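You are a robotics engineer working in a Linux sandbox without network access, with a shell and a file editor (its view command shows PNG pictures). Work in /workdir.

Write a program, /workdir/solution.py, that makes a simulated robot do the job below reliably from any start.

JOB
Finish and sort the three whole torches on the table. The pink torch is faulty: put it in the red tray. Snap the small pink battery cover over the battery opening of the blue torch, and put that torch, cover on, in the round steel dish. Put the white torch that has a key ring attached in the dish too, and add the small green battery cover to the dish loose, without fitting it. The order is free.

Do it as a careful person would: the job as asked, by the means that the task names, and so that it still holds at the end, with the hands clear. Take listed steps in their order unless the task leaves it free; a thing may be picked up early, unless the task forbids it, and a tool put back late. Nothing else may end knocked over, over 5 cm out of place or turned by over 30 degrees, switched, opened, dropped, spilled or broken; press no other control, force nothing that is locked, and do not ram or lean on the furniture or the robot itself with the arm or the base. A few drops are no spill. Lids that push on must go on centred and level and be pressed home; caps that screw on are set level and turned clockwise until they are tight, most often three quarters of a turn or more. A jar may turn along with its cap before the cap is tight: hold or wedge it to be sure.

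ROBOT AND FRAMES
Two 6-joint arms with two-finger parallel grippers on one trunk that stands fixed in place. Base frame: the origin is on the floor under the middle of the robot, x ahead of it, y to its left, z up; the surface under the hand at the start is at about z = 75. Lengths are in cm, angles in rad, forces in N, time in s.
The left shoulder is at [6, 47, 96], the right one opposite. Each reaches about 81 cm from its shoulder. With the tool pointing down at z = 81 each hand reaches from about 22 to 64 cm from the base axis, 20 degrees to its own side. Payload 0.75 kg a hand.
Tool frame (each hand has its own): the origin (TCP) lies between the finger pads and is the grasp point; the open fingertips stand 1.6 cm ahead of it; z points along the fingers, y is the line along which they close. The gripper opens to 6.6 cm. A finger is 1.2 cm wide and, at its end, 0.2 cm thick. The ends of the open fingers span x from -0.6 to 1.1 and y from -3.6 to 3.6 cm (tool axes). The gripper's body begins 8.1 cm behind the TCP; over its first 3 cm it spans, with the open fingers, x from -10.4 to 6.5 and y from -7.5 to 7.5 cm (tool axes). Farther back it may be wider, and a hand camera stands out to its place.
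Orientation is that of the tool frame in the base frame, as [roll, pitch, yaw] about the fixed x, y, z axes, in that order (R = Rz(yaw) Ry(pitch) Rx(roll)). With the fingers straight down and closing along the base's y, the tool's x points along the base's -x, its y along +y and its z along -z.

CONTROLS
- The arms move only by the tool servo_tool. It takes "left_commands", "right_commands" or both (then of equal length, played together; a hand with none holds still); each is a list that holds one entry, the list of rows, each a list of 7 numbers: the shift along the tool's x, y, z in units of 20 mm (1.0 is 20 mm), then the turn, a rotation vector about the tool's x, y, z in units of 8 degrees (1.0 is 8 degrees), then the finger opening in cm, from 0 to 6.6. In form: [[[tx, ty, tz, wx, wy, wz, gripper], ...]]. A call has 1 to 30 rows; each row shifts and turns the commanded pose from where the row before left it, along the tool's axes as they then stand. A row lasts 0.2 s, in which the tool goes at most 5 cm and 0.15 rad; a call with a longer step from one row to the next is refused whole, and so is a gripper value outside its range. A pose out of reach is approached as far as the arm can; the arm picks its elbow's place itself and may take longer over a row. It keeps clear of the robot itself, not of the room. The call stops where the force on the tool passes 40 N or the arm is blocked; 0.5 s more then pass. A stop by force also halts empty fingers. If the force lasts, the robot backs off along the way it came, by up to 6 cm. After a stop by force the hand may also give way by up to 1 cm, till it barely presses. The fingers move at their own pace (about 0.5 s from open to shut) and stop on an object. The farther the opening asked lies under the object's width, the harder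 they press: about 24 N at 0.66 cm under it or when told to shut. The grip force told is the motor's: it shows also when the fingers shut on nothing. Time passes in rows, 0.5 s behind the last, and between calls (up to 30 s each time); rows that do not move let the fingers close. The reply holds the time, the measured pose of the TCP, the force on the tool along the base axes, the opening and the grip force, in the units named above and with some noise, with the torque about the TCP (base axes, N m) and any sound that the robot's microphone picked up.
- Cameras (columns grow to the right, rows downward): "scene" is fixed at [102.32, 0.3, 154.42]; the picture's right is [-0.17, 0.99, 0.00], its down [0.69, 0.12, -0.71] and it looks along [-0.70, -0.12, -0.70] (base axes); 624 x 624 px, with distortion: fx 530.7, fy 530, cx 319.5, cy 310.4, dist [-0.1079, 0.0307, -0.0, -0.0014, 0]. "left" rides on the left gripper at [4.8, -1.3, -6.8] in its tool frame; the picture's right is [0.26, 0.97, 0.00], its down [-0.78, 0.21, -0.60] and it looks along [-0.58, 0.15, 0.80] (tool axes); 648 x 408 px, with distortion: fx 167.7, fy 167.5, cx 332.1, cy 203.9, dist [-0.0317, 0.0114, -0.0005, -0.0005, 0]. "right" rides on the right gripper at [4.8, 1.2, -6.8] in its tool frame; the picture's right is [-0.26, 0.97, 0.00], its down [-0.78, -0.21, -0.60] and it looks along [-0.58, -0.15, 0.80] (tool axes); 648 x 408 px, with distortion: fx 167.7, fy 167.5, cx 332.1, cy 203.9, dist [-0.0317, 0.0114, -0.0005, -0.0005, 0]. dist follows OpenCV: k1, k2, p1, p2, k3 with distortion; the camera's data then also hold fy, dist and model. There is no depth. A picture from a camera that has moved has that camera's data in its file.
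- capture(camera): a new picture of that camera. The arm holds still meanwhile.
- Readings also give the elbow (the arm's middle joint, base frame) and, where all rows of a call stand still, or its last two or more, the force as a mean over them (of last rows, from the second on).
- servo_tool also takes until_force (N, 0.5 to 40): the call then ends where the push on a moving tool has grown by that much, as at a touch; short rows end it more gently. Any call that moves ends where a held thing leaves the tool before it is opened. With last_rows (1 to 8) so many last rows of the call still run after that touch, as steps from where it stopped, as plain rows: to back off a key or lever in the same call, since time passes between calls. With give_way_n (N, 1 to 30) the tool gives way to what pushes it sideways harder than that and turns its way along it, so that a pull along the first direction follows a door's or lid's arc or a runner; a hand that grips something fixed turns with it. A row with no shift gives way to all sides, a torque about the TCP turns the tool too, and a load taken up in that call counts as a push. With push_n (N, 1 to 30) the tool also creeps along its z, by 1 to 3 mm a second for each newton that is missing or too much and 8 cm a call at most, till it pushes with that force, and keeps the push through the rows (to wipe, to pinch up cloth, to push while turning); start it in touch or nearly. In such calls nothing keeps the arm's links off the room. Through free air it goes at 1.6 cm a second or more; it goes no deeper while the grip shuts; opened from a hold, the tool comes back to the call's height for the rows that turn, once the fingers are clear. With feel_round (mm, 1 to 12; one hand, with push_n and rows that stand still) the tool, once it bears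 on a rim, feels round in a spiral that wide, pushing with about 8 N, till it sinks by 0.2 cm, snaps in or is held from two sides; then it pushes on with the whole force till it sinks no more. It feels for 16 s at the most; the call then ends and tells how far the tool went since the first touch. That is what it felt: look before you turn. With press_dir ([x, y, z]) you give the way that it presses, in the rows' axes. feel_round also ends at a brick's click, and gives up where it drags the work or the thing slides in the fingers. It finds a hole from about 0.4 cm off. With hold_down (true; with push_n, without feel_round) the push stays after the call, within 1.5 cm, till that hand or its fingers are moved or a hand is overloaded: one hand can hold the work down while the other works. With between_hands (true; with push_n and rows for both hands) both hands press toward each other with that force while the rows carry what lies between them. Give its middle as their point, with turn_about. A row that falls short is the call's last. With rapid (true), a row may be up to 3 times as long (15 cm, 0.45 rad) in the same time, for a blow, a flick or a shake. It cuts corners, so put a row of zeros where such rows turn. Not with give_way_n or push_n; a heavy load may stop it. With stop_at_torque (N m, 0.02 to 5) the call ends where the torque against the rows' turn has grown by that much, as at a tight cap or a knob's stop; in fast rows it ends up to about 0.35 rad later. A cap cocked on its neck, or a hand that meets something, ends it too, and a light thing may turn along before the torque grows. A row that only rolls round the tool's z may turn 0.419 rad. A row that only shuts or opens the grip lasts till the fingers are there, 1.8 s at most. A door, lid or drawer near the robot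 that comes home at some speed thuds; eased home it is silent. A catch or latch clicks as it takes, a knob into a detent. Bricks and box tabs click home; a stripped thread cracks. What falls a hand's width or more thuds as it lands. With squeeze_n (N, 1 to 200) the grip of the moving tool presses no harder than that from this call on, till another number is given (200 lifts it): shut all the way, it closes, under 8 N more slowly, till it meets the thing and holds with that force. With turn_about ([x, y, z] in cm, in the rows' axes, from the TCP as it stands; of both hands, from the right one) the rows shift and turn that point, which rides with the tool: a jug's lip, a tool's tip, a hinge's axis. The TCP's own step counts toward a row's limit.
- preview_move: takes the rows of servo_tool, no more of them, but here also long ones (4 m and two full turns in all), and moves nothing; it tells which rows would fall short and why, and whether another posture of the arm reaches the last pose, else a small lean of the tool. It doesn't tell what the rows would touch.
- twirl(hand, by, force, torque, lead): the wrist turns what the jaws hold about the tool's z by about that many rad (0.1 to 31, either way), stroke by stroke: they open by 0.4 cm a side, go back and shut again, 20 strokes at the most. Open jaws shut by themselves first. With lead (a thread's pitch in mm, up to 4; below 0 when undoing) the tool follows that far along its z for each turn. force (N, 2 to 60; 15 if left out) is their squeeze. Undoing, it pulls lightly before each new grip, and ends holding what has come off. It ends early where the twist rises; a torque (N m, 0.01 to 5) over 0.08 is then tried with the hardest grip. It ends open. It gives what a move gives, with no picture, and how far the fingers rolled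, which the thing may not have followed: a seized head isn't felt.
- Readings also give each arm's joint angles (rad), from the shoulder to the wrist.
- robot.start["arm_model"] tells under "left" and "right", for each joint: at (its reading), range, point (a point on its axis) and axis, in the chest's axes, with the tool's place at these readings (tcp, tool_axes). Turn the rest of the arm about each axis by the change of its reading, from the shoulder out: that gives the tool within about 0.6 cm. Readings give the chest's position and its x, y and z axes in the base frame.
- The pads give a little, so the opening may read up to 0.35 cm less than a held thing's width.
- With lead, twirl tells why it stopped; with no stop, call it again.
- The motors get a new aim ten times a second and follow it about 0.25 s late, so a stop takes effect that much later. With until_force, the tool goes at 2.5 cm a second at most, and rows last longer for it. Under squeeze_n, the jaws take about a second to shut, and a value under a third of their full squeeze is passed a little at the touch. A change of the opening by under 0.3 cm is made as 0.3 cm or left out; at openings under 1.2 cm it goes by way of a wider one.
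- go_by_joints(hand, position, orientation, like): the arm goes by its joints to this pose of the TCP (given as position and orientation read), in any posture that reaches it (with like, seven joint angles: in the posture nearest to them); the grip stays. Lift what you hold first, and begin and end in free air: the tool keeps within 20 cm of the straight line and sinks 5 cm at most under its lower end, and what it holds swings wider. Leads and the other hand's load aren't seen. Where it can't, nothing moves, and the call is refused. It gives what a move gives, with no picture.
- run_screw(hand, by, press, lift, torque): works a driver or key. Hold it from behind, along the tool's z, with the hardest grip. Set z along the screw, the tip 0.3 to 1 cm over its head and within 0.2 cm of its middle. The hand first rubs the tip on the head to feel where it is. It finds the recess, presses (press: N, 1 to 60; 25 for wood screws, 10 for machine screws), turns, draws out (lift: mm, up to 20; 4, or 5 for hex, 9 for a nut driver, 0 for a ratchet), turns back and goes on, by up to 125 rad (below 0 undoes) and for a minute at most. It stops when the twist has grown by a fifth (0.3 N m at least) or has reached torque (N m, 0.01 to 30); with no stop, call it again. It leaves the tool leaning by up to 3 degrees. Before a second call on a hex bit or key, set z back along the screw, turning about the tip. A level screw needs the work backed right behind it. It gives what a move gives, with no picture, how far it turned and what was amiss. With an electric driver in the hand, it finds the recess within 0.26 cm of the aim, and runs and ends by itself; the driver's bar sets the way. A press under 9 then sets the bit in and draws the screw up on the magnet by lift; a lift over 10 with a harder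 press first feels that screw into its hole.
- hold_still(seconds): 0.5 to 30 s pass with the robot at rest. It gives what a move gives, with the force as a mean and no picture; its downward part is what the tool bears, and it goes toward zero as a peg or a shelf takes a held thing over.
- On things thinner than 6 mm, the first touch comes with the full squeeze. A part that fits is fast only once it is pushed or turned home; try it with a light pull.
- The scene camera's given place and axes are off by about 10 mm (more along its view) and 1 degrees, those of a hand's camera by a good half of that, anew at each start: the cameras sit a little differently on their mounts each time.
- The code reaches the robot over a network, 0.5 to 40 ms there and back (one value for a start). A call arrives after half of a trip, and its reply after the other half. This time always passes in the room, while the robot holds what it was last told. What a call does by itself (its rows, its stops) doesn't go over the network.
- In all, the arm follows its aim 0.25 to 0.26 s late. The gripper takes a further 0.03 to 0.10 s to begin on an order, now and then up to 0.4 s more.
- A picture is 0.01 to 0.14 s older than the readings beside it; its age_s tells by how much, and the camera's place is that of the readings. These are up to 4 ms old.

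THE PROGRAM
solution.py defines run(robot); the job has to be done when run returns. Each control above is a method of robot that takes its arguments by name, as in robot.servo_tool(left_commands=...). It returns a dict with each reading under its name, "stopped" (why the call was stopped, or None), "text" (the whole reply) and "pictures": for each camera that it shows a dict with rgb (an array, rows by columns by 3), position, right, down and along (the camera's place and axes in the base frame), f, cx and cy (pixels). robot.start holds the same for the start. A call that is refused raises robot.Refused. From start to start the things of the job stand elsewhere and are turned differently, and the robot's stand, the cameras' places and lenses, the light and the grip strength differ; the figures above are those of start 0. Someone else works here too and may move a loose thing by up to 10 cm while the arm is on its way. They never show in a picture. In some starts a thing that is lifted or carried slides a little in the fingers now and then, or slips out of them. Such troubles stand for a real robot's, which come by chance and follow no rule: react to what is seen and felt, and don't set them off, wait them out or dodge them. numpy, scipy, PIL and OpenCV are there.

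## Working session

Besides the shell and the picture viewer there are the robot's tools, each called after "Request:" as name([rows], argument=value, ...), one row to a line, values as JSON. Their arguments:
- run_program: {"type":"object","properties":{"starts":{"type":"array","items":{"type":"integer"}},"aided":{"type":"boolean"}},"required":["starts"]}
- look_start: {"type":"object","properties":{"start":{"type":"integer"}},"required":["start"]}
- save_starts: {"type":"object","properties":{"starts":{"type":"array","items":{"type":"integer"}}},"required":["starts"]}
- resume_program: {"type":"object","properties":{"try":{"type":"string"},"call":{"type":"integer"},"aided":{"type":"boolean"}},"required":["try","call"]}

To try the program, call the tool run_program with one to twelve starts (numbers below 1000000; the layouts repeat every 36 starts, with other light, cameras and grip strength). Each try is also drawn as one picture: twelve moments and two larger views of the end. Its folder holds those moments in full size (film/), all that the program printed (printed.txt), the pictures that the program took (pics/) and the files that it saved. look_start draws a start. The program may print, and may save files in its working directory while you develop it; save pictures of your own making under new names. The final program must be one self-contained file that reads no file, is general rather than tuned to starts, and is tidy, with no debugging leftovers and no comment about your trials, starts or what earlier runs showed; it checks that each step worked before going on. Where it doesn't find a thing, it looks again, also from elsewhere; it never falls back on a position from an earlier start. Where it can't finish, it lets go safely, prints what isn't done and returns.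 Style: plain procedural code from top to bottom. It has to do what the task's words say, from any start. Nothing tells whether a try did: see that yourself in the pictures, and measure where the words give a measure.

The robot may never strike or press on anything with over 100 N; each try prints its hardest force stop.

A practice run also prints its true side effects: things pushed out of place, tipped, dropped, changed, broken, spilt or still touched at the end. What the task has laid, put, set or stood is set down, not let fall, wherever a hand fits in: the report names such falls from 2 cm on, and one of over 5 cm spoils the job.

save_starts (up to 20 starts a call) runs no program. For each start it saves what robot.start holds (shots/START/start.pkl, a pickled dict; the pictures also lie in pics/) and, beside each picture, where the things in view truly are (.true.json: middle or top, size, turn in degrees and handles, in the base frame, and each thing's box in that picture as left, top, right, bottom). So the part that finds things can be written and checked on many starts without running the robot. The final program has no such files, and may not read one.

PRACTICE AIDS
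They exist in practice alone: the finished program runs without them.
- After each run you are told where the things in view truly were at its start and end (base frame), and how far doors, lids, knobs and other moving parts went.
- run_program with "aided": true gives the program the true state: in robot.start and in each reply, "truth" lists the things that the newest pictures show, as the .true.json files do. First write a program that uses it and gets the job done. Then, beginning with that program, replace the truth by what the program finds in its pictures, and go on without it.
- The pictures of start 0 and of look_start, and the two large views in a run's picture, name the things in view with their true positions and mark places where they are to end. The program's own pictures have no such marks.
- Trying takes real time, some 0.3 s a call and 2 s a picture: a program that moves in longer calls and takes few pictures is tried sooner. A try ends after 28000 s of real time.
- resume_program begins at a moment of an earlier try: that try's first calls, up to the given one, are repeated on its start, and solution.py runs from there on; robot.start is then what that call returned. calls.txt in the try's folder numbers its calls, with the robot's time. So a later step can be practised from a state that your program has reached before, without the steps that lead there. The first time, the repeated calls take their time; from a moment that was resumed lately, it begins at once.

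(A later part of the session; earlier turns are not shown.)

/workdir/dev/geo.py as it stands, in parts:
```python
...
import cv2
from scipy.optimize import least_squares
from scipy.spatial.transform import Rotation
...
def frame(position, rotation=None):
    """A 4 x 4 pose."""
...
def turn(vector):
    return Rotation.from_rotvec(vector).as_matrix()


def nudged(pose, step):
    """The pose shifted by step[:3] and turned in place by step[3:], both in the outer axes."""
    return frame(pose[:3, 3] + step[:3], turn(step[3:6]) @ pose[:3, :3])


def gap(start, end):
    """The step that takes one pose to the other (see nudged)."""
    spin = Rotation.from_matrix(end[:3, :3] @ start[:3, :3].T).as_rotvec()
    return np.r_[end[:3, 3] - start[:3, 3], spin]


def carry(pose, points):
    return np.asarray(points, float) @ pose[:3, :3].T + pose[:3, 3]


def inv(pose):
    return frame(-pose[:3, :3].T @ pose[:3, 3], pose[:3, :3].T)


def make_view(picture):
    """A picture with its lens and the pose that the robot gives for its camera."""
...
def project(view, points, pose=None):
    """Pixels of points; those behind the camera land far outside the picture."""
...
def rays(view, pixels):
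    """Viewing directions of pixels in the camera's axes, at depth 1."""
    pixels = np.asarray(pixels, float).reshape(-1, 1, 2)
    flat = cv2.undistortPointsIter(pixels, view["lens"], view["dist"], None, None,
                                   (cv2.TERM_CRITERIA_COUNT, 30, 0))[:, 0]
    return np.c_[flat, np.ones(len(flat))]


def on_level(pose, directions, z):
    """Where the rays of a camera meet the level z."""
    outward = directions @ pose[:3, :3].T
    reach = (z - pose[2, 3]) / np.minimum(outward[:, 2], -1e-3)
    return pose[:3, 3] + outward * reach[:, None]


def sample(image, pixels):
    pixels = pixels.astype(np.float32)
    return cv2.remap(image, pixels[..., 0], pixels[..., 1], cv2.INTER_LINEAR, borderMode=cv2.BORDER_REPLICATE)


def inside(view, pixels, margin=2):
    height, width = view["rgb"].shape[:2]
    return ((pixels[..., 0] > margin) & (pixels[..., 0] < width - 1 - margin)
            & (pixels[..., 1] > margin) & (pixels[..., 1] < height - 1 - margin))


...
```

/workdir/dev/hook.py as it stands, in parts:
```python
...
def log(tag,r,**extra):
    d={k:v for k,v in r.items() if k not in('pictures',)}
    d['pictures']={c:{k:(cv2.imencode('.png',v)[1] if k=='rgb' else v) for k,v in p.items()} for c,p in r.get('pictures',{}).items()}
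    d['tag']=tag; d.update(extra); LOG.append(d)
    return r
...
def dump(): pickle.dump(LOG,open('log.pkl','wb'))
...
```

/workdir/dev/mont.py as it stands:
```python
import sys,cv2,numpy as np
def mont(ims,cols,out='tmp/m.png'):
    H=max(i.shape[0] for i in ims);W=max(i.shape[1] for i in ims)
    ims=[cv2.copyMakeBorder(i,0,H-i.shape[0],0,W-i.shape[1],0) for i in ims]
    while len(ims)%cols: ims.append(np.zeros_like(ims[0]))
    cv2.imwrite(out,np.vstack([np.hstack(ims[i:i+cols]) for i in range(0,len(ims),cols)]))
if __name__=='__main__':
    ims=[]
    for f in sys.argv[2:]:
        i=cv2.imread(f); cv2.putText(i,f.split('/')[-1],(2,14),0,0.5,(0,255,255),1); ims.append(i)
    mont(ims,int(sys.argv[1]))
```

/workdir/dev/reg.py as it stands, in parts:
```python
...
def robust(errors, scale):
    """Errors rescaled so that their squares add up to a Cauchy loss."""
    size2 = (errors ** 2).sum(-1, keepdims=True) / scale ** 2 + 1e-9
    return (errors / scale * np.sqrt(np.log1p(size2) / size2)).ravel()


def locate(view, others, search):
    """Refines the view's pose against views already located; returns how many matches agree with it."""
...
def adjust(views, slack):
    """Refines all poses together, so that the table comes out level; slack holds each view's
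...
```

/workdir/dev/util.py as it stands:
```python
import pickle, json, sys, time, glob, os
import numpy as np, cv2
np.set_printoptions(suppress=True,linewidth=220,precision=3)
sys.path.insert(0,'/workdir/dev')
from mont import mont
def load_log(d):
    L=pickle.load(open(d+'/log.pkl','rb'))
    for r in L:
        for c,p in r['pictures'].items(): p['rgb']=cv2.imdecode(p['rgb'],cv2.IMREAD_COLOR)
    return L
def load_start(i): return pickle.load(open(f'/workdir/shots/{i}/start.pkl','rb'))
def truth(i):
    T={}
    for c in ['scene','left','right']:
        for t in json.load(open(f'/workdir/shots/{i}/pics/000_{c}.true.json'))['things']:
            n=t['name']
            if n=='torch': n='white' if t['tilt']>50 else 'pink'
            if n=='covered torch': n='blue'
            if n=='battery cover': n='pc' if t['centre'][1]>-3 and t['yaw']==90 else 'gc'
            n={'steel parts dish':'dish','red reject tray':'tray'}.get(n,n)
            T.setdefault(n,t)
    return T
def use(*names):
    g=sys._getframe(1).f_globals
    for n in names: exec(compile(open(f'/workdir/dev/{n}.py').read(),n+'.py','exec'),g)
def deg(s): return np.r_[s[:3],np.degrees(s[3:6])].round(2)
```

Request:
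run_program(starts=[14,24,2], aided=true)

```text
start 14: the program ran to its end; ended at 147 s after 94 calls; force stops 0; side effects: none; picture: runs/008_start14/film.png
truly, at the start (base frame, cm): torch middle [49.2, -4.3, 76.5], turned -32.0 degrees; red reject tray middle [30.7, 27.3, 76.7], turned 80.0 degrees; covered torch middle [33.7, -15.8, 76.5], turned 40.0 degrees; steel parts dish middle [46.6, -21.7, 76.7], turned 10.0 degrees; battery cover middle [23.5, -26.6, 75.2], turned 141.0 degrees; torch middle [64.9, -27.9, 76.2], turned -69.0 degrees; battery cover middle [35.0, 5.0, 75.2], turned 90.0 degrees; mating upper half middle [57.0, 8.8, 75.7], turned 41.0 degrees; lower shell middle [58.5, 4.9, 75.7], turned 71.0 degrees; light module middle [58.4, -1.1, 75.7], turned -131.0 degrees; light module middle [58.1, -7.0, 75.5], turned -96.0 degrees; light module middle [61.6, -2.7, 75.7], turned -106.0 degrees; mating upper half middle [63.0, 4.3, 75.7], turned -166.0 degrees; mating upper half middle [64.1, 1.3, 75.9], turned 112.0 degrees; light module middle [62.3, -5.5, 75.7], turned 59.0 degrees; mating upper half middle [64.9, 8.5, 75.5], turned 161.0 degrees
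truly, at the end (base frame, cm): torch middle [49.2, -4.3, 76.5], turned -32.0 degrees; red reject tray middle [30.7, 27.3, 76.7], turned 80.0 degrees; covered torch middle [33.7, -15.8, 76.5], turned 40.0 degrees; steel parts dish middle [46.6, -21.7, 76.7], turned 10.0 degrees; battery cover middle [23.5, -26.6, 75.2], turned 141.0 degrees; torch middle [64.9, -27.9, 76.2], turned -69.0 degrees; battery cover middle [35.0, 5.0, 75.2], turned 90.0 degrees; press lever middle [53.9, 46.2, 100.2], turned to -0.0 degrees (shut 0.0, open 100.0); light module middle [58.1, -7.0, 75.5], turned -96.0 degrees; light module middle [62.0, -10.9, 75.5], turned -80.0 degrees; light module middle [58.4, -1.1, 75.7], turned -131.0 degrees; light module middle [62.3, -5.5, 75.7], turned 59.0 degrees; press ram middle [59.0, 42.0, 91.0], slid to -0.0 (shut 0.0, open 5.2); light module middle [61.6, -2.7, 75.7], turned -106.0 degrees; lower shell middle [58.5, 4.9, 75.7], turned 71.0 degrees; light module middle [67.7, -15.7, 75.7], turned -17.0 degrees
truly, parts that move: press lever turns from 0 (shut) to 100 (open) degrees: -0 at the start, -0 to -0 on the way, -0 at the end; press ram slides from 0 (shut) to 52 (open) mm: -0 at the start, -0 to -0 on the way, -0 at the end; screwdriver direction slider slides from 0 (shut) to 7 (open) mm: 0 at the start, 0 to 0 on the way, 0 at the end; screwdriver run key slides from 0 (shut) to 2 (open) mm: -0 at the start, -0 to -0 on the way, -0 at the end; module switch slides from 0 (shut) to 0 (open) mm: -0 at the start, -0 to -0 on the way, -0 at the end; torch button slides from 0 (shut) to 1 (open) mm: -0 at the start, -0 to -0 on the way, -0 at the end
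True
True
True [-0.11  0.09 -0.24 -0.41  0.61  0.26]
True
True [-0.09 -0.04 -0.04 -0.18  0.59  0.  ]
True
True [ 0.06 -0.13  0.04  0.08 -0.12 -0.32]
True [-0.05 -0.04 -0.2  -0.27  0.1   0.2 ]
True [ 0.1   0.12  0.18  0.19 -0.37  0.07]
True [-0.08 -0.13 -0.16 -0.28 -0.07  0.2 ]
True [ 0.03  0.15  0.12  0.3   0.   -0.2 ]
True [-0.03 -0.11  0.01 -0.23 -0.04  0.19]
True [-0.07 -0.25 -0.17 -0.5   0.16 -0.03]
True [-0.07  0.04 -0.01  0.07  0.24 -0.03]
True [ 0.21  0.07  0.01  0.05  0.1  -0.09]
True [-0.05 -0.09  0.   -0.09  0.01 -0.26]
True [-0.02  0.05 -0.17 -0.08  0.12  0.14]
True [ 0.   -0.05 -0.08  0.09 -0.   -0.  ]
True [ 0.13 -0.17  0.01 -0.35 -0.15  0.15]
True [-0.16  0.05 -0.03 -0.23  0.33  0.04]
True [ 0.04 -0.11 -0.19 -0.2  -0.05  0.09]
True [ 0.12  0.05  0.19 -0.11 -0.24 -0.02]
True [-0.11 -0.1  -0.18 -0.48  0.19 -0.19]
True [ 0.06 -0.03  0.03  0.13 -0.27  0.15]
True [-0.06  0.08  0.09 -0.04  0.2   0.21]
True [-0.18 -0.15  0.03 -0.2   0.17 -0.19]
True [ 0.05  0.11 -0.16  0.02 -0.09  0.01]
True [ 0.09  0.12  0.    0.06 -0.07 -0.13]
True [-0.07  0.02  0.11 -0.02  0.02 -0.08]
True [ 0.04  0.07 -0.01  0.06 -0.22 -0.08]
True [ 0.01 -0.01  0.06  0.08 -0.07 -0.02]
True [ 0.18 -0.05  0.06  0.28 -0.23  0.1 ]
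True [-0.04 -0.04 -0.01 -0.19  0.04 -0.07]
True [ 0.    0.04  0.   -0.13  0.07  0.1 ]
True [-0.03  0.02  0.1   0.17 -0.17  0.1 ]
True [-0.03  0.02  0.05  0.14  0.18  0.15]

start 24: the program ran to its end; ended at 146 s after 94 calls; force stops 0; side effects: none; picture: runs/008_start24/film.png
truly, at the start (base frame, cm): torch middle [45.2, -4.4, 76.5], turned -79.0 degrees; red reject tray middle [26.9, 32.8, 76.7], turned -19.0 degrees; covered torch middle [32.0, 14.4, 76.5], turned -159.0 degrees; steel parts dish middle [40.3, -19.2, 76.7], turned 114.0 degrees; battery cover middle [24.9, -7.6, 75.2], turned 147.0 degrees; torch middle [59.9, -22.9, 76.2], turned -69.0 degrees; battery cover middle [30.0, 10.0, 75.2], turned 90.0 degrees; light module middle [53.1, -2.0, 75.5], turned -96.0 degrees; light module middle [57.0, -5.9, 75.5], turned -80.0 degrees; light module middle [53.4, 3.9, 75.7], turned -131.0 degrees; light module middle [57.3, -0.5, 75.7], turned 59.0 degrees; mating upper half middle [52.0, 13.8, 75.7], turned 41.0 degrees; light module middle [56.6, 2.3, 75.7], turned -106.0 degrees; lower shell middle [53.5, 9.9, 75.7], turned 71.0 degrees; light module middle [62.7, -10.7, 75.7], turned -17.0 degrees; light module middle [61.5, -2.5, 75.7], turned -95.0 degrees
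truly, at the end (base frame, cm): torch middle [45.2, -4.4, 76.5], turned -79.0 degrees; red reject tray middle [26.9, 32.8, 76.7], turned -19.0 degrees; covered torch middle [32.0, 14.4, 76.5], turned -159.0 degrees; steel parts dish middle [40.3, -19.2, 76.7], turned 114.0 degrees; battery cover middle [24.9, -7.6, 75.2], turned 147.0 degrees; torch middle [59.9, -22.9, 76.2], turned -69.0 degrees; battery cover middle [30.0, 10.0, 75.2], turned 90.0 degrees; mating upper half middle [52.0, 13.8, 75.7], turned 41.0 degrees; lower shell middle [53.5, 9.9, 75.7], turned 71.0 degrees; light module middle [53.4, 3.9, 75.7], turned -131.0 degrees; light module middle [53.1, -2.0, 75.5], turned -96.0 degrees; mating upper half middle [58.0, 9.3, 75.7], turned -166.0 degrees; light module middle [56.6, 2.3, 75.7], turned -106.0 degrees; mating upper half middle [59.9, 13.5, 75.5], turned 161.0 degrees; mating upper half middle [59.1, 6.3, 75.9], turned 112.0 degrees; light module middle [57.3, -0.5, 75.7], turned 59.0 degrees
truly, parts that move: press lever turns from 0 (shut) to 100 (open) degrees: -0 at the start, -0 to -0 on the way, -0 at the end; press ram slides from 0 (shut) to 52 (open) mm: -0 at the start, -0 to -0 on the way, -0 at the end; screwdriver direction slider slides from 0 (shut) to 7 (open) mm: 0 at the start, 0 to 0 on the way, 0 at the end; screwdriver run key slides from 0 (shut) to 2 (open) mm: -0 at the start, -0 to -0 on the way, -0 at the end; tuck box lid turns from 0 (shut) to 150 (open) degrees: -0 at the start, -0 to -0 on the way, -0 at the end
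True
True
True [-0.09  0.04 -0.15 -0.49  0.52  0.1 ]
True
True [ 0.03 -0.16  0.07  0.37  0.18 -0.41]
True
True [ 0.05 -0.01  0.11  0.39 -0.06 -0.47]
True [-0.02 -0.   -0.09 -0.19  0.09  0.22]
True [ 0.02 -0.19  0.11 -0.08 -0.09 -0.29]
True [-0.01 -0.09  0.17 -0.2  -0.03  0.33]
True [ 0.24  0.09  0.07  0.15 -0.38 -0.18]
True [-0.09 -0.03  0.07 -0.1   0.1   0.36]
True [-0.11  0.02 -0.02  0.15  0.14 -0.07]
True [ 0.02  0.07  0.03  0.09 -0.23  0.39]
True [ 0.01 -0.07  0.    0.06  0.06 -0.15]
True [-0.12 -0.01 -0.11 -0.08  0.17  0.16]
True [ 0.04  0.11 -0.08  0.23 -0.26  0.28]
True [-0.07  0.03 -0.13  0.04  0.19  0.1 ]
True [-0.12 -0.28  0.03 -0.32  0.34  0.16]
True [ 0.1   0.04  0.    0.07  0.13 -0.01]
True [-0.15 -0.04 -0.34  0.02  0.1  -0.32]
True [-0.11 -0.05  0.18  0.06  0.45  0.1 ]
True [ 0.01  0.18 -0.07  0.49  0.15  0.05]
True [-0.04 -0.13 -0.19 -0.32  0.08  0.01]
True [-0.02 -0.07  0.13  0.03  0.    0.29]
True [-0.12 -0.04 -0.2   0.09  0.17 -0.06]
True [ 0.02 -0.13 -0.02 -0.42  0.11 -0.31]
True [-0.05 -0.03 -0.04  0.07  0.05  0.46]
True [-0.11  0.14 -0.01  0.15  0.24 -0.23]
True [ 0.1  -0.12  0.04 -0.21 -0.14 -0.02]
True [-0.05 -0.07  0.05 -0.23 -0.13  0.17]
True [ 0.11  0.04  0.05 -0.01 -0.34 -0.12]
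True [-0.05  0.08 -0.03  0.26  0.05  0.04]
True [-0.07  0.03 -0.02  0.09  0.12 -0.06]
True [ 0.02 -0.08  0.15 -0.29 -0.03 -0.11]
True [ 0.02  0.03  0.03 -0.07 -0.22  0.17]

start 2: the program ran to its end; ended at 38 s after 22 calls; force stops 0; side effects: none; picture: runs/008_start2/film.png
truly, at the start (base frame, cm): torch middle [41.8, 1.5, 76.5], turned -125.0 degrees; red reject tray middle [33.0, 27.9, 76.7], turned 164.0 degrees; covered torch middle [32.5, 1.1, 76.5], turned 34.0 degrees; steel parts dish middle [49.8, -17.5, 76.7], turned 13.0 degrees; battery cover middle [37.1, -26.3, 75.2], turned -37.0 degrees; torch middle [64.9, -22.9, 76.2], turned -69.0 degrees; battery cover middle [35.0, 10.0, 75.2], turned 90.0 degrees; mating upper half middle [57.0, 13.8, 75.7], turned 41.0 degrees; lower shell middle [58.5, 9.9, 75.7], turned 71.0 degrees; light module middle [58.4, 3.9, 75.7], turned -131.0 degrees; light module middle [58.1, -2.0, 75.5], turned -96.0 degrees; light module middle [61.6, 2.3, 75.7], turned -106.0 degrees; mating upper half middle [63.0, 9.3, 75.7], turned -166.0 degrees; light module middle [62.3, -0.5, 75.7], turned 59.0 degrees; mating upper half middle [64.1, 6.3, 75.9], turned 112.0 degrees; mating upper half middle [64.9, 13.5, 75.5], turned 161.0 degrees
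truly, at the end (base frame, cm): torch middle [41.8, 1.5, 76.5], turned -125.0 degrees; red reject tray middle [33.0, 27.9, 76.7], turned 164.0 degrees; covered torch middle [32.5, 1.1, 76.5], turned 34.0 degrees; steel parts dish middle [49.8, -17.5, 76.7], turned 13.0 degrees; battery cover middle [37.1, -26.3, 75.2], turned -37.0 degrees; torch middle [64.9, -22.9, 76.2], turned -69.0 degrees; battery cover middle [35.0, 10.0, 75.2], turned 90.0 degrees; mating upper half middle [57.0, 13.8, 75.7], turned 41.0 degrees; lower shell middle [58.5, 9.9, 75.7], turned 71.0 degrees; light module middle [58.4, 3.9, 75.7], turned -131.0 degrees; light module middle [58.1, -2.0, 75.5], turned -96.0 degrees; light module middle [62.0, -5.9, 75.5], turned -80.0 degrees; mating upper half middle [63.0, 9.3, 75.7], turned -166.0 degrees; light module middle [61.6, 2.3, 75.7], turned -106.0 degrees; mating upper half middle [64.1, 6.3, 75.9], turned 112.0 degrees; mating upper half middle [64.9, 13.5, 75.5], turned 161.0 degrees
truly, parts that move: press lever turns from 0 (shut) to 100 (open) degrees: -0 at the start, -0 to -0 on the way, -0 at the end; press ram slides from 0 (shut) to 52 (open) mm: -0 at the start, -0 to -0 on the way, -0 at the end; screwdriver direction slider slides from 0 (shut) to 7 (open) mm: 0 at the start, 0 to 0 on the way, 0 at the end; tuck box lid turns from 0 (shut) to 150 (open) degrees: -0 at the start, -0 to -0 on the way, -0 at the end
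True
True
True [-0.15  0.02 -0.19 -0.32  0.62  0.24]
True
True [ 0.01  0.26 -0.17  0.21  0.5   0.32]
True
```

```bash
cd /workdir; cat > dev/fing.py <<'E'


# ---------------------------------------------------------------- where a hand camera sits on its gripper

# Outline of the finger on the tool's +y side with the jaws shut, as its camera sees it: up the outer
# edge to the tip, across the tip's end, and down the far edge of the pad (tool frame, cm).
FINGER_OUTLINE = np.array([[1.3, 1.6, -1.0], [0.5, 0.1, 1.6], [-0.5, 0.0, 1.6], [-1.0, 0.0, -3.0]])
TIP = 1.6               # the fingertips stand this far ahead of the tool's origin


def finger_edges(opening):
    """Points along both fingers' outlines, a second point a little further along each, and the finger's side."""
    points, onward, sides = [], [], []
    for side in (-1, 1):
        corners = (FINGER_OUTLINE + [0, opening / 2, 0]) * [1, side, 1]
        for first, second, count in zip(corners, corners[1:], (16, 6, 16)):
            for part in np.linspace(0.22, 0.85, count):
                points.append(first + part * (second - first))
                onward.append(first + (part + 0.01) * (second - first))
                sides.append(side)
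    return np.array(points), np.array(onward), np.array(sides)


def edge_normals(view, pose, edges):
    """Pixels of the finger edges, and the directions in the picture that lead off the fingers."""
    pixels = project(view, edges[0], pose)
    along = project(view, edges[1], pose) - pixels
    along /= np.linalg.norm(along, axis=1, keepdims=True)
    return pixels, np.c_[-along[:, 1], along[:, 0]] * edges[2][:, None]


def steepest_rise(image, pixels, normals, reach):
    """For each pixel, how far along its normal the image rises most steeply, and by how much per pixel."""
    offsets = np.arange(-reach - 2, reach + 2.01, 0.25)
    profiles = sample(image, pixels[:, None] + normals[:, None] * offsets[:, None])
    slopes = gaussian_filter1d(profiles, 3, axis=1, order=1, mode="nearest")[:, 7:-7] * 4
    best, rows = slopes[:, 1:-1].argmax(1) + 1, np.arange(len(pixels))
    before, peak, after = (slopes[rows, best + shift] for shift in (-1, 0, 1))
    fine = np.clip((after - before) / np.maximum(2 * (2 * peak - before - after), 1e-6), -1, 1)
    return offsets[7:-7][best] + 0.25 * fine, peak


def fit_mount(shots, given):
    """The camera's pose in the tool frame from (view, opening) pairs that show the dark fingers against
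    something lighter, and the share of their edges that it explains."""
    images = [np.log(view["rgb"].astype(np.float32).mean(2) + 20) for view, _ in shots]
    edges = [finger_edges(opening) for _, opening in shots]
    span = np.arange(-2.4, 2.41, 0.15)
    shifts = np.stack(np.meshgrid(span, span[6:-6], span), -1).reshape(-1, 3)
    contrast = np.zeros(len(shifts))
    for (view, _), image, edge in zip(shots, images, edges):
        normals = edge_normals(view, given, edge)[1][::2]
        pixels = project(view, edge[0][::2] - shifts[:, None], given)
        contrast += np.minimum(sample(image, pixels + 3 * normals) - sample(image, pixels - 3 * normals), 0.6).sum(1)
    mount = nudged(given, np.r_[shifts[contrast.argmax()], 0, 0, 0])
    images = [view["rgb"].astype(np.float32).mean(2) for view, _ in shots]
    for reach in (5, 3, 2):
        found = []
        for (view, _), image, edge in zip(shots, images, edges):
            pixels, normals = edge_normals(view, mount, edge)
            offsets, strength = steepest_rise(image, pixels, normals, reach)
            found.append((view, edge[0], pixels + normals * offsets[:, None], normals, strength > 4))

        def misses(step):
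            return np.concatenate([(((project(view, points, nudged(given, step)) - seen) * normals).sum(1)
                                    + step[6])[clear] for view, points, seen, normals, clear in found])

        step = least_squares(lambda step: np.r_[robust(misses(step)[:, None], 0.4), step[3:6] / 0.004, step[6] / 0.2],
                             np.r_[gap(given, mount), 0], x_scale=[1, 1, 1, .05, .05, .05, 5]).x
        mount = nudged(given, step)
    return mount, (np.abs(misses(step)) < 0.8).sum() / sum(len(edge[0]) for edge in edges)
E
sed -i 's/^from scipy.optimize import least_squares/from scipy.ndimage import gaussian_filter1d\nfrom scipy.optimize import least_squares/' dev/geo.py
cat > tmp/a.py <<'E'
import sys; sys.path.insert(0,'dev')
from util import *
use('geo','reg','fing')
sets=[]
L=load_log('runs/005_start12')
for side in ['left','right']:
    F=[r for r in L if r['tag']=='capfinger' and r['side']==side and r['opening']>1]
    sets.append(([(make_view(r['pictures'][side]),r['opening']) for r in F], inv(F[0]['read'])@make_view(F[0]['pictures'][side])['given']))
for d in ['008_start14','008_start24','008_start2']:
    L=load_log('runs/'+d)
    for side in ['left','right']:
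        F=[r for r in L if r.get('finger') and r['side']==side]
        sets.append(([(make_view(r['pictures'][side]),r['opening']) for r in F],F[0]['mount']))
for it in range(5):
    M=[fit_mount(*s) for s in sets]
    print([round(m[1],2) for m in M])
    obs=[]
    for k,(s,m) in enumerate(zip(sets,M)):
        for v,o in s[0]:
            px,n=edge_normals(v,m[0],finger_edges(o)); off,st=steepest_rise(v['rgb'].astype(np.float32).mean(2),px,n,8 if it<2 else 3)
            obs.append((k,v,o,px+n*off[:,None],n,st>6))
    F0=FINGER_OUTLINE.copy()
    def setm(x):
        global FINGER_OUTLINE
        FINGER_OUTLINE=np.array([[x[0],x[1],-1],[x[2],x[3],1.6],[-x[2],x[4],1.6],[x[5],x[6],-3]])
    def f(x):
        setm(x); out=[]; S=x[7:].reshape(-1,7); E={}
        for k,v,o,seen,n,ok in obs:
            if o not in E: E[o]=finger_edges(o)[0]
            out.append(robust((((project(v,E[o],nudged(sets[k][1],S[k]))-seen)*n).sum(1)+S[k,6])[ok][:,None],1.0 if it<2 else .3))
        return np.r_[np.concatenate(out),(S[:,3:6]/0.006).ravel(),S[:,6]/.2]
    x0=np.r_[F0[0,:2],F0[1,:2],F0[2,1],F0[3,:2],np.concatenate([np.r_[gap(s[1],m[0]),0] for s,m in zip(sets,M)])]
    x=least_squares(f,x0,max_nfev=12).x; setm(x); print(FINGER_OUTLINE.round(3).tolist())
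for r in x[7:].reshape(-1,7): print(deg(r),r[6].round(2))
ims=[]
for s in sets:
    t=time.time(); m=fit_mount([s[0][0],s[0][-1]],s[1]); print(deg(gap(s[1],m[0])),m[1],time.time()-t)
    v,o=s[0][0]; im=cv2.resize(v['rgb'][130:290,200:460,::-1],None,fx=2.4,fy=2.4,interpolation=cv2.INTER_CUBIC)
    for p in project(v,finger_edges(o)[0],m[0]): cv2.circle(im,tuple((((p-[200,130]+.5)*2.4-.5)*16).astype(int)),16,(0,0,255),-1,16,4)
    ims.append(im)
mont(ims[2:6],2)
E
python3 tmp/a.py | tr -s ' '
```

```text
[np.float64(0.47), np.float64(0.36), np.float64(0.56), np.float64(0.33), np.float64(0.45), np.float64(0.35), np.float64(0.43), np.float64(0.35)]
[[0.966, 1.193, -1.0], [0.524, 0.032, 1.6], [-0.524, 0.024, 1.6], [-1.999, 0.388, -3.0]]
[np.float64(0.98), np.float64(0.86), np.float64(1.0), np.float64(0.83), np.float64(1.0), np.float64(0.88), np.float64(0.99), np.float64(0.84)]
[[0.945, 1.368, -1.0], [0.505, 0.05, 1.6], [-0.505, 0.022, 1.6], [-2.123, 0.453, -3.0]]
[np.float64(0.99), np.float64(0.86), np.float64(1.0), np.float64(0.84), np.float64(1.0), np.float64(0.89), np.float64(1.0), np.float64(0.85)]
[[0.948, 1.366, -1.0], [0.507, 0.043, 1.6], [-0.507, 0.017, 1.6], [-2.12, 0.445, -3.0]]
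[np.float64(0.99), np.float64(0.86), np.float64(1.0), np.float64(0.83), np.float64(1.0), np.float64(0.89), np.float64(1.0), np.float64(0.85)]
[[0.947, 1.365, -1.0], [0.507, 0.043, 1.6], [-0.507, 0.017, 1.6], [-2.12, 0.445, -3.0]]
[np.float64(0.99), np.float64(0.86), np.float64(1.0), np.float64(0.83), np.float64(1.0), np.float64(0.89), np.float64(1.0), np.float64(0.85)]
[[0.947, 1.366, -1.0], [0.507, 0.043, 1.6], [-0.507, 0.017, 1.6], [-2.12, 0.445, -3.0]]
[-0.33 -0.24 0.21 -0.34 -0.1 0.66] 0.22
[-0.3 0.42 -0.8 -0.48 0.18 0. ] -0.23
[-0.19 0.65 -0.15 -0.78 -0.24 -0.4 ] 0.14
[-0.33 0.28 -0.65 -0.07 -0.04 0.08] -0.21
[ 0.87 -0.52 -0.05 0.02 0.49 -0.64] -0.14
[-1.65 -0.6 0.69 0.41 0.11 -0.05] 0.19
[-0.25 0.14 0.7 0.13 0.27 -0.39] -0.17
[-0.23 0.18 0.27 0.05 0.02 -0.14] -0.04
[-0.32 -0.22 0.19 -0.23 -0.12 0.71] 0.993421052631579 0.22997593879699707
[-0.29 0.43 -0.78 -0.43 0.07 -0.01] 0.9473684210526315 0.1575794219970703
[-0.2 0.69 -0.15 -0.59 -0.13 -0.26] 1.0 0.154738187789917
[-0.32 0.27 -0.67 -0.09 -0.06 0.02] 0.8881578947368421 0.23696160316467285
[ 0.91 -0.48 -0.02 0.11 0.21 -0.48] 1.0 0.14568138122558594
[-2. -0.88 2. 0.45 0.07 -0.58] 0.5263157894736842 0.18525242805480957
[-0.24 0.17 0.71 0.23 0.12 -0.29] 1.0 0.1640019416809082
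[-0.22 0.17 0.25 -0.02 -0.01 -0.18] 0.881578947368421 0.17272567749023438
```

View /workdir/tmp/m.png

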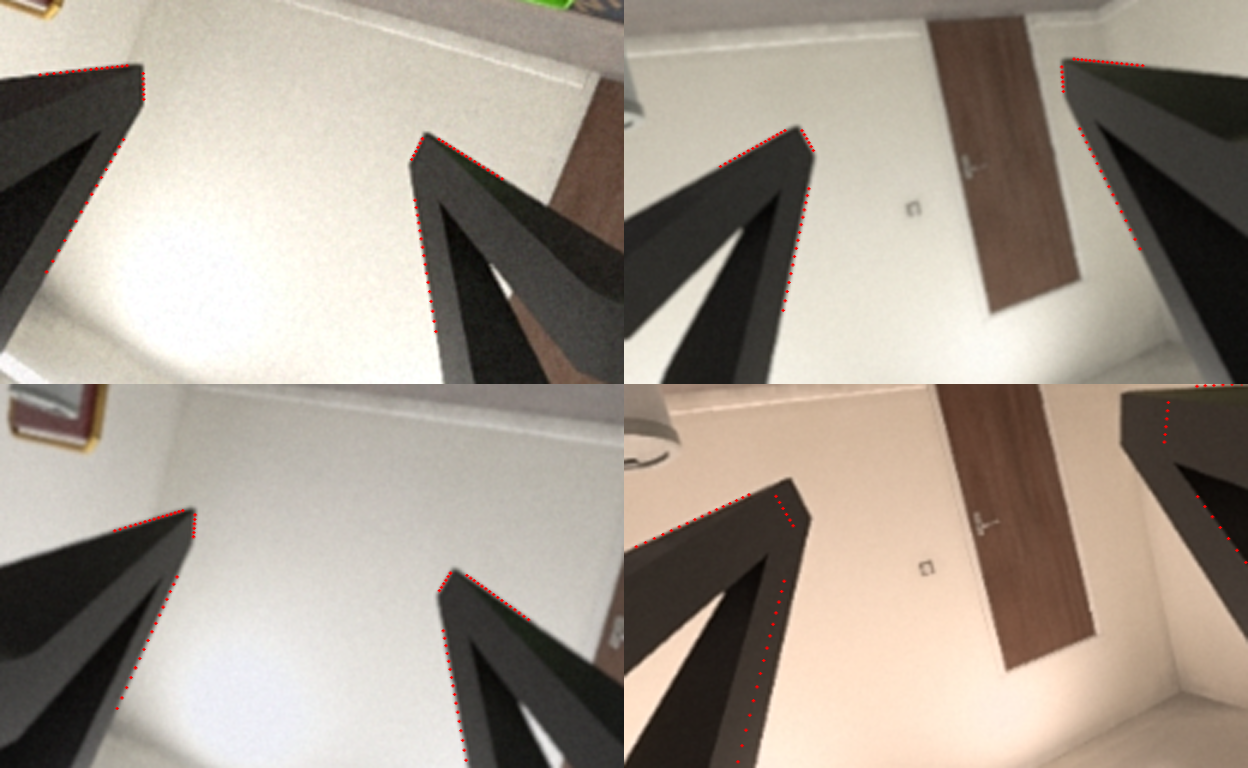

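```bash
cd /workdir; python3 - <<'E'
s=open('dev/fing.py').read()
s=s.replace("FINGER_OUTLINE = np.array([[1.3, 1.6, -1.0], [0.5, 0.1, 1.6], [-0.5, 0.0, 1.6], [-1.0, 0.0, -3.0]])",
"FINGER_OUTLINES = np.array([[[0.947, -1.366, -1.0], [0.507, -0.043, 1.6], [-0.507, -0.017, 1.6], [-2.12, -0.445, -3.0]],\n                            [[0.947, 1.366, -1.0], [0.507, 0.043, 1.6], [-0.507, 0.017, 1.6], [-2.12, 0.445, -3.0]]])")
s=s.replace("""    for side in (-1, 1):
        corners = (FINGER_OUTLINE + [0, opening / 2, 0]) * [1, side, 1]
""","""    for side, outline in zip((-1, 1), FINGER_OUTLINES):
        corners = outline + [0, side * opening / 2, 0]
""")
s=s.replace("""    images = [np.log(view["rgb"].astype(np.float32).mean(2) + 20) for view, _ in shots]
""","""    images = [view["rgb"].astype(np.float32).mean(2) for view, _ in shots]
""")
s=s.replace("""        contrast += np.minimum(sample(image, pixels + 3 * normals) - sample(image, pixels - 3 * normals), 0.6).sum(1)
""","""        soft = cv2.GaussianBlur(np.clip(image, 40, 160), (0, 0), 2.5)
        contrast += (sample(soft, pixels + 3 * normals) - sample(soft, pixels - 3 * normals)).sum(1)
""")
s=s.replace("""    images = [view["rgb"].astype(np.float32).mean(2) for view, _ in shots]
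    for reach in (5, 3, 2):""","""    for reach in (6, 3, 2):""")
s=s.replace("np.arange(-2.4, 2.41, 0.15)","np.arange(-2.55, 2.56, 0.17)")
open('dev/fing.py','w').write(s)
s=open('tmp/a.py').read()
s=s.replace("F0=FINGER_OUTLINE.copy()","F0=FINGER_OUTLINES.copy()")
s=s.replace("""        global FINGER_OUTLINE
        FINGER_OUTLINE=np.array([[x[0],x[1],-1],[x[2],x[3],1.6],[-x[2],x[4],1.6],[x[5],x[6],-3]])""","""        global FINGER_OUTLINES
        FINGER_OUTLINES=np.array([[[x[0],-x[1],-1],[x[2],-x[3],1.6],[-x[2],-x[4],1.6],[x[5],-x[6],-3]],[[x[7],x[8],-1],[x[9],x[10],1.6+x[14]],[x[13],x[4],1.6+x[14]],[x[11],x[12],-3]]])""")
s=s.replace("x[7:]","x[15:]").replace("x0=np.r_[F0[0,:2],F0[1,:2],F0[2,1],F0[3,:2],","x0=np.r_[F0[0,0,:2]*[1,-1],F0[0,1,:2]*[1,-1],-F0[0,2,1],F0[0,3,:2]*[1,-1],F0[1,0,:2],F0[1,1,:2],F0[1,3,:2],F0[1,2,0],F0[1,1,2]-1.6,").replace("print(FINGER_OUTLINE.round","print(FINGER_OUTLINES.round").replace("range(5)","range(4)")
s+='''
L=load_log('runs/008_start14'); cs=[]
for r in [r for r in L if r.get('torch')][:24]:
    v=make_view(r['pictures'][r['side']]); im=v['rgb'].astype(int); m=((im[...,2]>130)&(im[...,2]-im[...,0]>25)).astype(np.uint8)
    n,lab,st,ce=cv2.connectedComponentsWithStats(m); p=project(v,np.array([33.7,-15.8,76.5])); k=1+np.argmin(np.linalg.norm(ce[1:]-p,axis=1)+1000*(st[1:,4]<500)); c=st[k,:2]+st[k,2:4]/2; z=270/st[k,2:4].max()
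    cs.append(cv2.warpAffine(v['rgb'][...,::-1],np.array([[z,0,150-z*c[0]],[0,z,150-z*c[1]]]),(300,300),flags=cv2.INTER_CUBIC))
mont(cs,6)
'''
open('tmp/a.py','w').write(s)
E
python3 tmp/a.py | tr -s ' ' | sed 's/np.float64//g'
```

```text
[(0.99), (0.86), (1.0), (0.83), (1.0), (0.89), (1.0), (0.85)]
[[[0.924, -1.422, -1.0], [0.505, -0.063, 1.6], [-0.505, -0.032, 1.6], [-2.149, -0.465, -3.0]], [[0.957, 1.323, -1.0], [0.463, 0.043, 1.693], [-0.576, 0.032, 1.693], [-2.151, 0.448, -3.0]]]
[(0.99), (0.87), (1.0), (0.85), (1.0), (0.89), (1.0), (0.85)]
[[[0.926, -1.418, -1.0], [0.505, -0.063, 1.6], [-0.505, -0.033, 1.6], [-2.147, -0.464, -3.0]], [[0.958, 1.319, -1.0], [0.463, 0.043, 1.694], [-0.58, 0.033, 1.694], [-2.145, 0.445, -3.0]]]
[(0.99), (0.87), (1.0), (0.85), (1.0), (0.89), (1.0), (0.85)]
[[[0.927, -1.403, -1.0], [0.505, -0.055, 1.6], [-0.505, -0.023, 1.6], [-2.152, -0.453, -3.0]], [[0.966, 1.319, -1.0], [0.49, 0.035, 1.644], [-0.547, 0.023, 1.644], [-2.092, 0.434, -3.0]]]
[(0.99), (0.86), (1.0), (0.84), (1.0), (0.89), (1.0), (0.84)]
[[[0.927, -1.403, -1.0], [0.504, -0.055, 1.6], [-0.504, -0.022, 1.6], [-2.154, -0.453, -3.0]], [[0.965, 1.321, -1.0], [0.49, 0.036, 1.644], [-0.544, 0.022, 1.644], [-2.099, 0.436, -3.0]]]
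[-0.32 -0.23 0.23 -0.21 -0.25 0.64] 0.22
[-0.32 0.43 -0.81 -0.39 0.31 -0.04] -0.25
[-0.19 0.66 -0.13 -0.65 -0.27 -0.41] 0.15
[-0.35 0.28 -0.65 0.02 0.07 0.04] -0.23
[ 0.88 -0.51 -0.02 0.13 0.36 -0.63] -0.12
[-1.66 -0.6 0.7 0.53 0.08 -0.12] 0.19
[-0.25 0.16 0.72 0.27 0.17 -0.38] -0.16
[-0.25 0.19 0.26 0.16 0.16 -0.15] -0.05
[-0.32 -0.21 0.22 -0.12 -0.18 0.69] 1.0 0.17108774185180664
[-0.3 0.43 -0.78 -0.36 0.12 -0.04] 0.9473684210526315 0.1339282989501953
[-0.21 0.7 -0.13 -0.48 -0.15 -0.28] 1.0 0.12195444107055664
[-0.33 0.27 -0.67 -0.02 -0.01 -0.02] 0.8947368421052632 0.1589512825012207
[ 0.91 -0.48 0. 0.19 0.16 -0.5 ] 1.0 0.12300634384155273
[-1.65 -0.61 0.7 0.45 -0. -0.17] 0.8421052631578947 0.1272876262664795
[-0.24 0.17 0.73 0.33 0.07 -0.3 ] 1.0 0.12274050712585449
[-0.24 0.17 0.25 0.06 0.07 -0.21] 0.8881578947368421 0.14685869216918945
```

View /workdir/tmp/m.png

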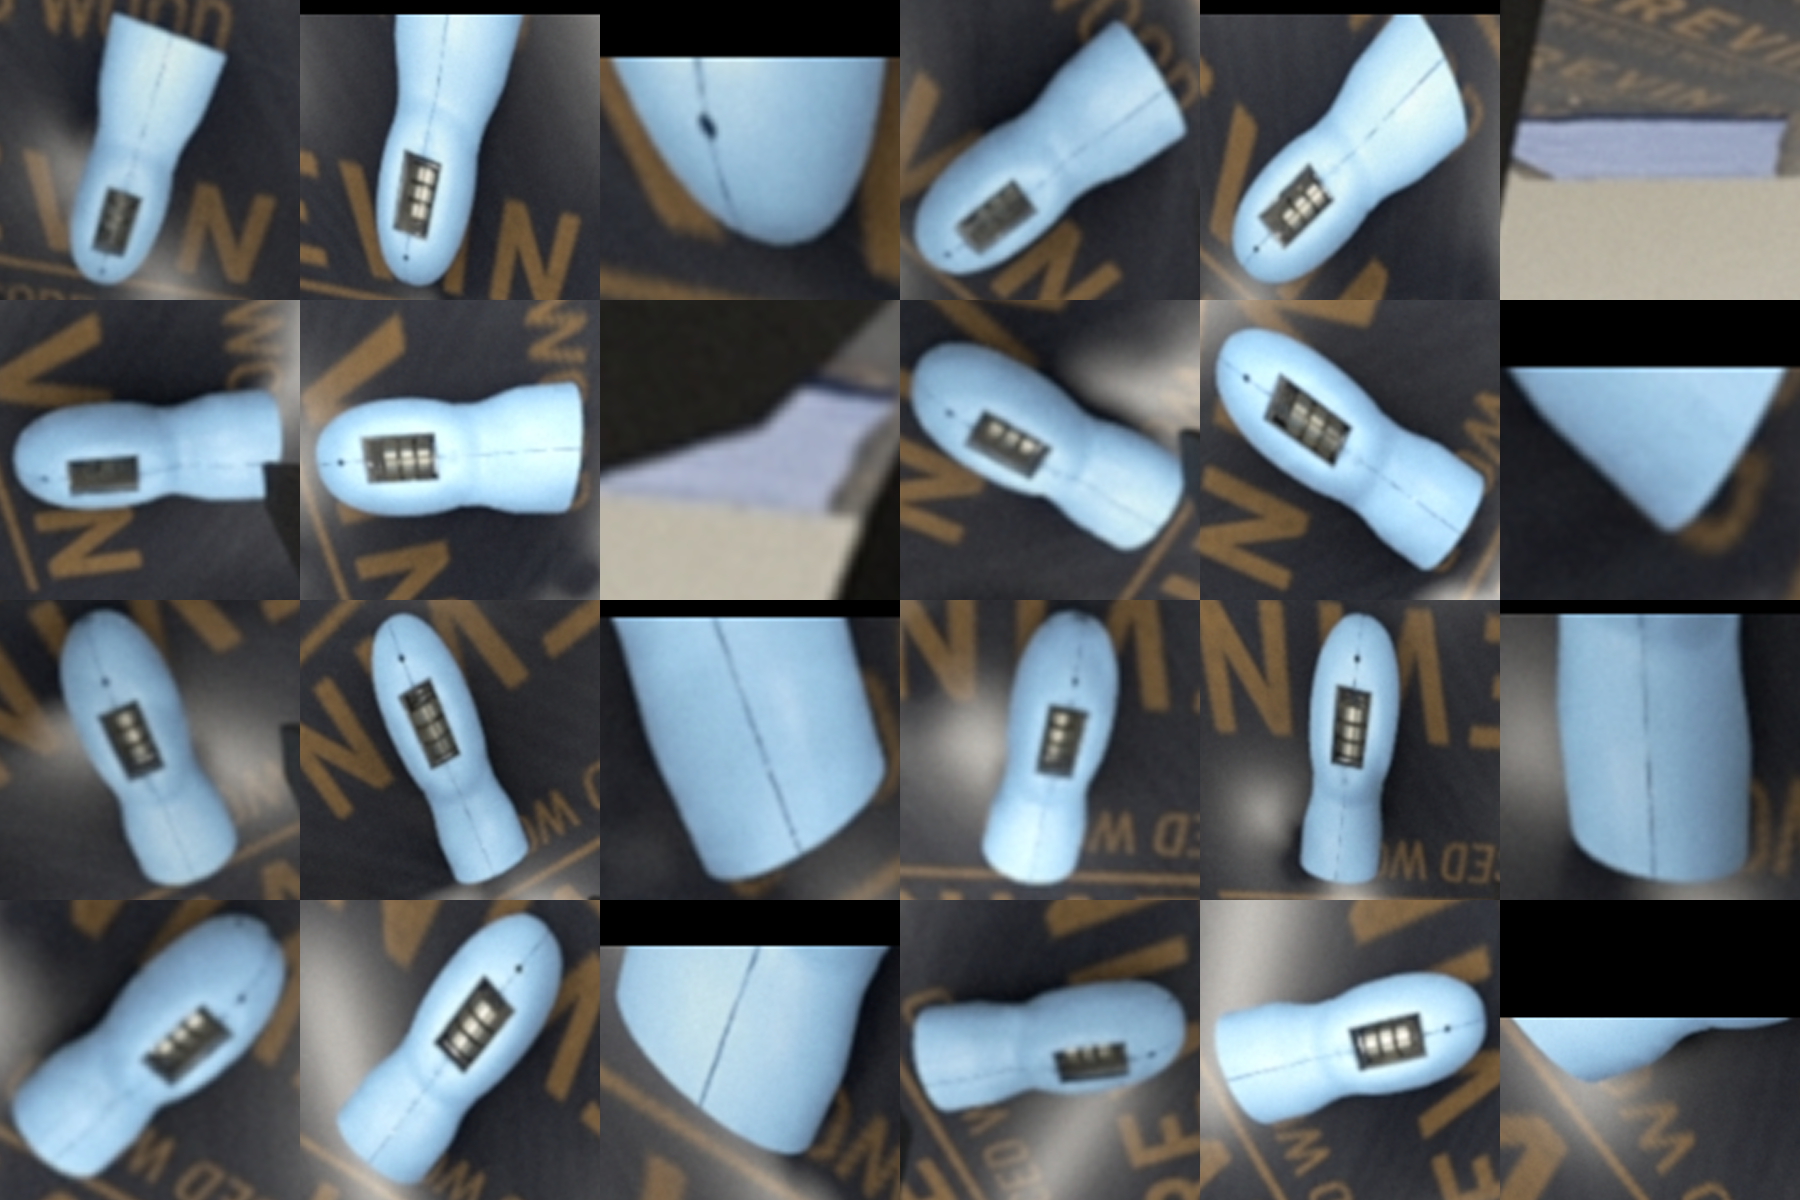

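```bash
cd /workdir; python3 - <<'E'
s=open('dev/fing.py').read()
i=s.index('FINGER_OUTLINES = '); j=s.index('TIP = 1.6')
s=s[:i]+"FINGER_OUTLINE = np.array([[0.947, 1.365, -1.0], [0.507, 0.043, 1.6], [-0.507, 0.017, 1.6], [-2.12, 0.445, -3.0]])\n"+s[j:]
s=s.replace("""    for side, outline in zip((-1, 1), FINGER_OUTLINES):
        corners = outline + [0, side * opening / 2, 0]
""","""    for side in (-1, 1):
        corners = (FINGER_OUTLINE + [0, opening / 2, 0]) * [1, side, 1]
""")
open('dev/fing.py','w').write(s)
E
cat > tmp/b.py <<'E'
import sys; sys.path.insert(0,'dev')
from util import *
use('geo','reg','fing')
out={}
for d,key,si in [('008_start14','torch',14),('008_start24','torch',24),('005_start12','capcover',12)]:
    L=load_log('runs/'+d); sc=make_view(L[0]['pictures']['scene']); V=[sc]
    K=[make_view(L[0]['pictures'][h]) for h in('left','right')]+[make_view(r['pictures'][r['side']]) for r in L if r.get('key')]
    T=[make_view(r['pictures'][r['side']]) for r in L if r.get(key) or r['tag']==key]
    for v in K:
        if locate(v,[sc],6)>30: V.append(v)
    for v in T[1:8:3]:
        if locate(v,[sc],4)>30: V.append(v)
    adjust(V,[(0.8,0.012)]+[(1.5,.1)]*(len(V)-1))
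    good=[]
    for v in T:
        n=locate(v,[V[0],V[-1],V[-2]] if not any(v is w for w in V) else [V[0]],3); print(n,end=' ')
        if n>40: good.append(v)
    print(deg(gap(sc['given'],sc['pose'])))
    out[si]=[{k:v[k] for k in('rgb','lens','dist','pose','given')} for v in good]
pickle.dump(out,open('tmp/views.pkl','wb'))
E
python3 tmp/b.py
cat > dev/shape.py <<'E'


# ---------------------------------------------------------------- shapes and their outlines in a picture

def make_shape(sections, squareness):
    """Surface points and normals of a body given by its cross-sections (x, half width, bottom, top)."""
    sections = np.array(sections, float)
    arc = np.r_[0, np.cumsum(np.linalg.norm(np.diff(sections, axis=0), axis=1))]
    x, half, bottom, top = PchipInterpolator(arc, sections)(np.linspace(0, arc[-1], 56)).T[:, :, None]
    around = np.linspace(0, 2 * np.pi, 41)
    cos, sin = (np.sign(c) * np.abs(c) ** (2 / squareness) for c in (np.cos(around), np.sin(around)))
    points = np.stack([x + 0 * cos, half * cos, (top + bottom) / 2 + (top - bottom) / 2 * sin], -1)
    normals = np.cross(np.gradient(points, axis=1), np.gradient(points, axis=0))
    normals /= np.linalg.norm(normals, axis=-1, keepdims=True) + 1e-12
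    ends = np.ones_like(normals[:1]) * [1, 0, 0]
    return np.vstack([points[:1], points, points[-1:]]), np.vstack([-ends, normals, ends])


def contour(shape, pose, view):
    """The points (and normals) of a shape, in its own frame, at which the camera's rays graze it."""
    points, normals = shape
    eye = carry(inv(pose), view["pose"][:3, 3])
    facing = ((points - eye) * normals).sum(-1)
    both, found = np.concatenate([points, normals], -1), []
    for here, there in ((np.s_[:-1], np.s_[1:]), (np.s_[:, :-1], np.s_[:, 1:])):
        turning = facing[here] * facing[there] < 0
        part = (facing[here] / (facing[here] - facing[there] + 1e-12))[turning][:, None]
        found.append(both[here][turning] * (1 - part) + both[there][turning] * part)
    found = np.vstack(found)
    return found[:, :3], found[:, 3:]


def picture_normals(view, pose, points, normals):
    """Pixels of contour points, and the directions in the picture that lead off the thing."""
    places = carry(pose, points)
    tangents = np.cross(normals @ pose[:3, :3].T, places - view["pose"][:3, 3])
    tangents /= np.linalg.norm(tangents, axis=1, keepdims=True) + 1e-9
    pixels = project(view, places)
    along = project(view, places + 0.02 * tangents) - pixels
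    along /= np.linalg.norm(along, axis=1, keepdims=True) + 1e-9
    return pixels, np.c_[-along[:, 1], along[:, 0]]
E
sed -i 's/^from scipy.ndimage/from scipy.interpolate import PchipInterpolator\nfrom scipy.ndimage/' dev/geo.py
cat > tmp/c.py <<'E'
import sys; sys.path.insert(0,'dev')
from util import *
use('geo','reg','fing','shape')
VV=pickle.load(open('tmp/views.pkl','rb'))
def tri(obs):
    for it in range(4):
        M=[];y=[]
        for v,p in obs:
            d=v['pose'][:3,:3]@rays(v,p)[0]; d/=np.linalg.norm(d); Pm=np.eye(3)-np.outer(d,d); M.append(Pm); y.append(Pm@v['pose'][:3,3])
        x=np.linalg.lstsq(np.vstack(M),np.concatenate(y),rcond=None)[0]
        e=np.array([np.linalg.norm(project(v,x)-p) for v,p in obs]); 
        if it<3: obs=[o for o,k in zip(obs,e) if k<max(2*np.median(e),.5)]
    return x,np.median(e),len(obs)
for si in (14,24):
    t=truth(si)['blue']; yaw=np.radians(t['yaw']); F=frame([*t['centre'][:2],75],turn([0,0,yaw]))
    C=[[] for i in range(5)]
    for v in VV[si]:
        im=v['rgb'].astype(np.float32); c=project(v,carry(F,[-1,0,3]))
        if not inside(v,c,30): continue
        big=cv2.resize(im,None,fx=4,fy=4,interpolation=cv2.INTER_CUBIC)
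        m=((big[...,2]>135)&(big[...,2]-big[...,0]>18)).astype(np.uint8)
        cs,hi=cv2.findContours(m,cv2.RETR_CCOMP,cv2.CHAIN_APPROX_NONE)
        H=[(cv2.contourArea(k),k) for k,h in zip(cs,hi[0]) if h[3]>=0 and np.linalg.norm(k[:,0].mean(0)/4-c)<60]
        if not H: continue
        k=max(H,key=lambda a:a[0])[1]
        hull=cv2.convexHull(k)
        for eps in np.arange(2,30):
            q=cv2.approxPolyDP(hull,eps,True)
            if len(q)<=4: break
        if len(q)!=4 or cv2.contourArea(q)<800: continue
        q=(q[:,0]+.5)/4-.5; g=carry(inv(F),on_level(v['pose'],rays(v,q),78)); g-=g.mean(0)
        for p,a in zip(q,g): C[int(a[0]>0)*2+int(a[1]>0)].append((v,p))
        gc=on_level(v['pose'],rays(v,q),78).mean(0)+F[:3,0]*-1.25+[0,0,-.25]; p=project(v,gc).round().astype(int)
        if inside(v,p,8):
            w=im[p[1]-4:p[1]+5,p[0]-4:p[0]+5,2]; w=np.clip(np.median(w)-w-15,0,None)
            if w.sum()>20: C[4].append((v,p+np.array([(w.sum(0)*np.arange(-4,5)).sum(),(w.sum(1)*np.arange(-4,5)).sum()])/w.sum()))
    for c in C:
        x,e,n=tri(c); print(si,carry(inv(F),x),round(e,2),n)
obs=[]
for v in VV[12]:
    im=v['rgb'].astype(np.float32); m=((im[...,0]>180)&(im[...,2]>150)&(im[...,0]-im[...,1]>25)).astype(np.uint8)
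    n,lab,st,ce=cv2.connectedComponentsWithStats(m); p=project(v,np.array([40,5,75.2])); k=1+np.argmin(np.linalg.norm(ce[1:]-p,axis=1)+1000*(st[1:,4]<100))
    hull=np.zeros_like(m); cv2.fillConvexPoly(hull,cv2.convexHull(np.argwhere(lab==k)[:,::-1].copy()),1); hull=cv2.erode(hull,np.ones((5,5)))
    w=np.clip(180-im[...,0],0,None)*hull; ys,xs=np.nonzero(w)
    if len(xs): obs.append((v,np.array([np.average(xs,weights=w[ys,xs]),np.average(ys,weights=w[ys,xs])])))
print(tri(obs))
E
python3 tmp/c.py
```

```text
242 97 285 307 112 300 305 108 250 253 255 179 263 233 121 206 144 150 187 179 113 200 168 143 184 146 141 226 194 157 [-0.07 -0.35 -0.54  0.81  0.58  0.01]
371 117 202 343 109 304 377 152 386 371 390 422 337 336 398 301 276 332 282 240 208 267 185 159 240 199 147 243 164 166 [-0.27  0.15  0.14  0.07 -0.02 -0.42]
168 80 206 268 108 141 148 [ 0.15  0.18  0.15 -0.07 -1.19 -0.01]
14 [-1.793  0.058  3.207] 0.49 17
14 [-1.774  0.802  3.235] 0.53 18
14 [-0.266  0.033  3.031] 0.58 19
14 [-0.244  0.791  3.029] 0.43 16
14 [-2.316  0.434  2.879] 2.42 20
24 [-1.339 -0.278  3.236] 0.74 20
24 [-1.313  0.435  3.289] 0.74 19
24 [ 0.164 -0.298  3.046] 0.73 16
24 [0.171 0.412 3.107] 0.7 17
24 [-1.812  0.081  2.891] 3.16 20
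(array([39.851,  3.455, 75.189]), np.float64(0.163752680381535), 5)
```

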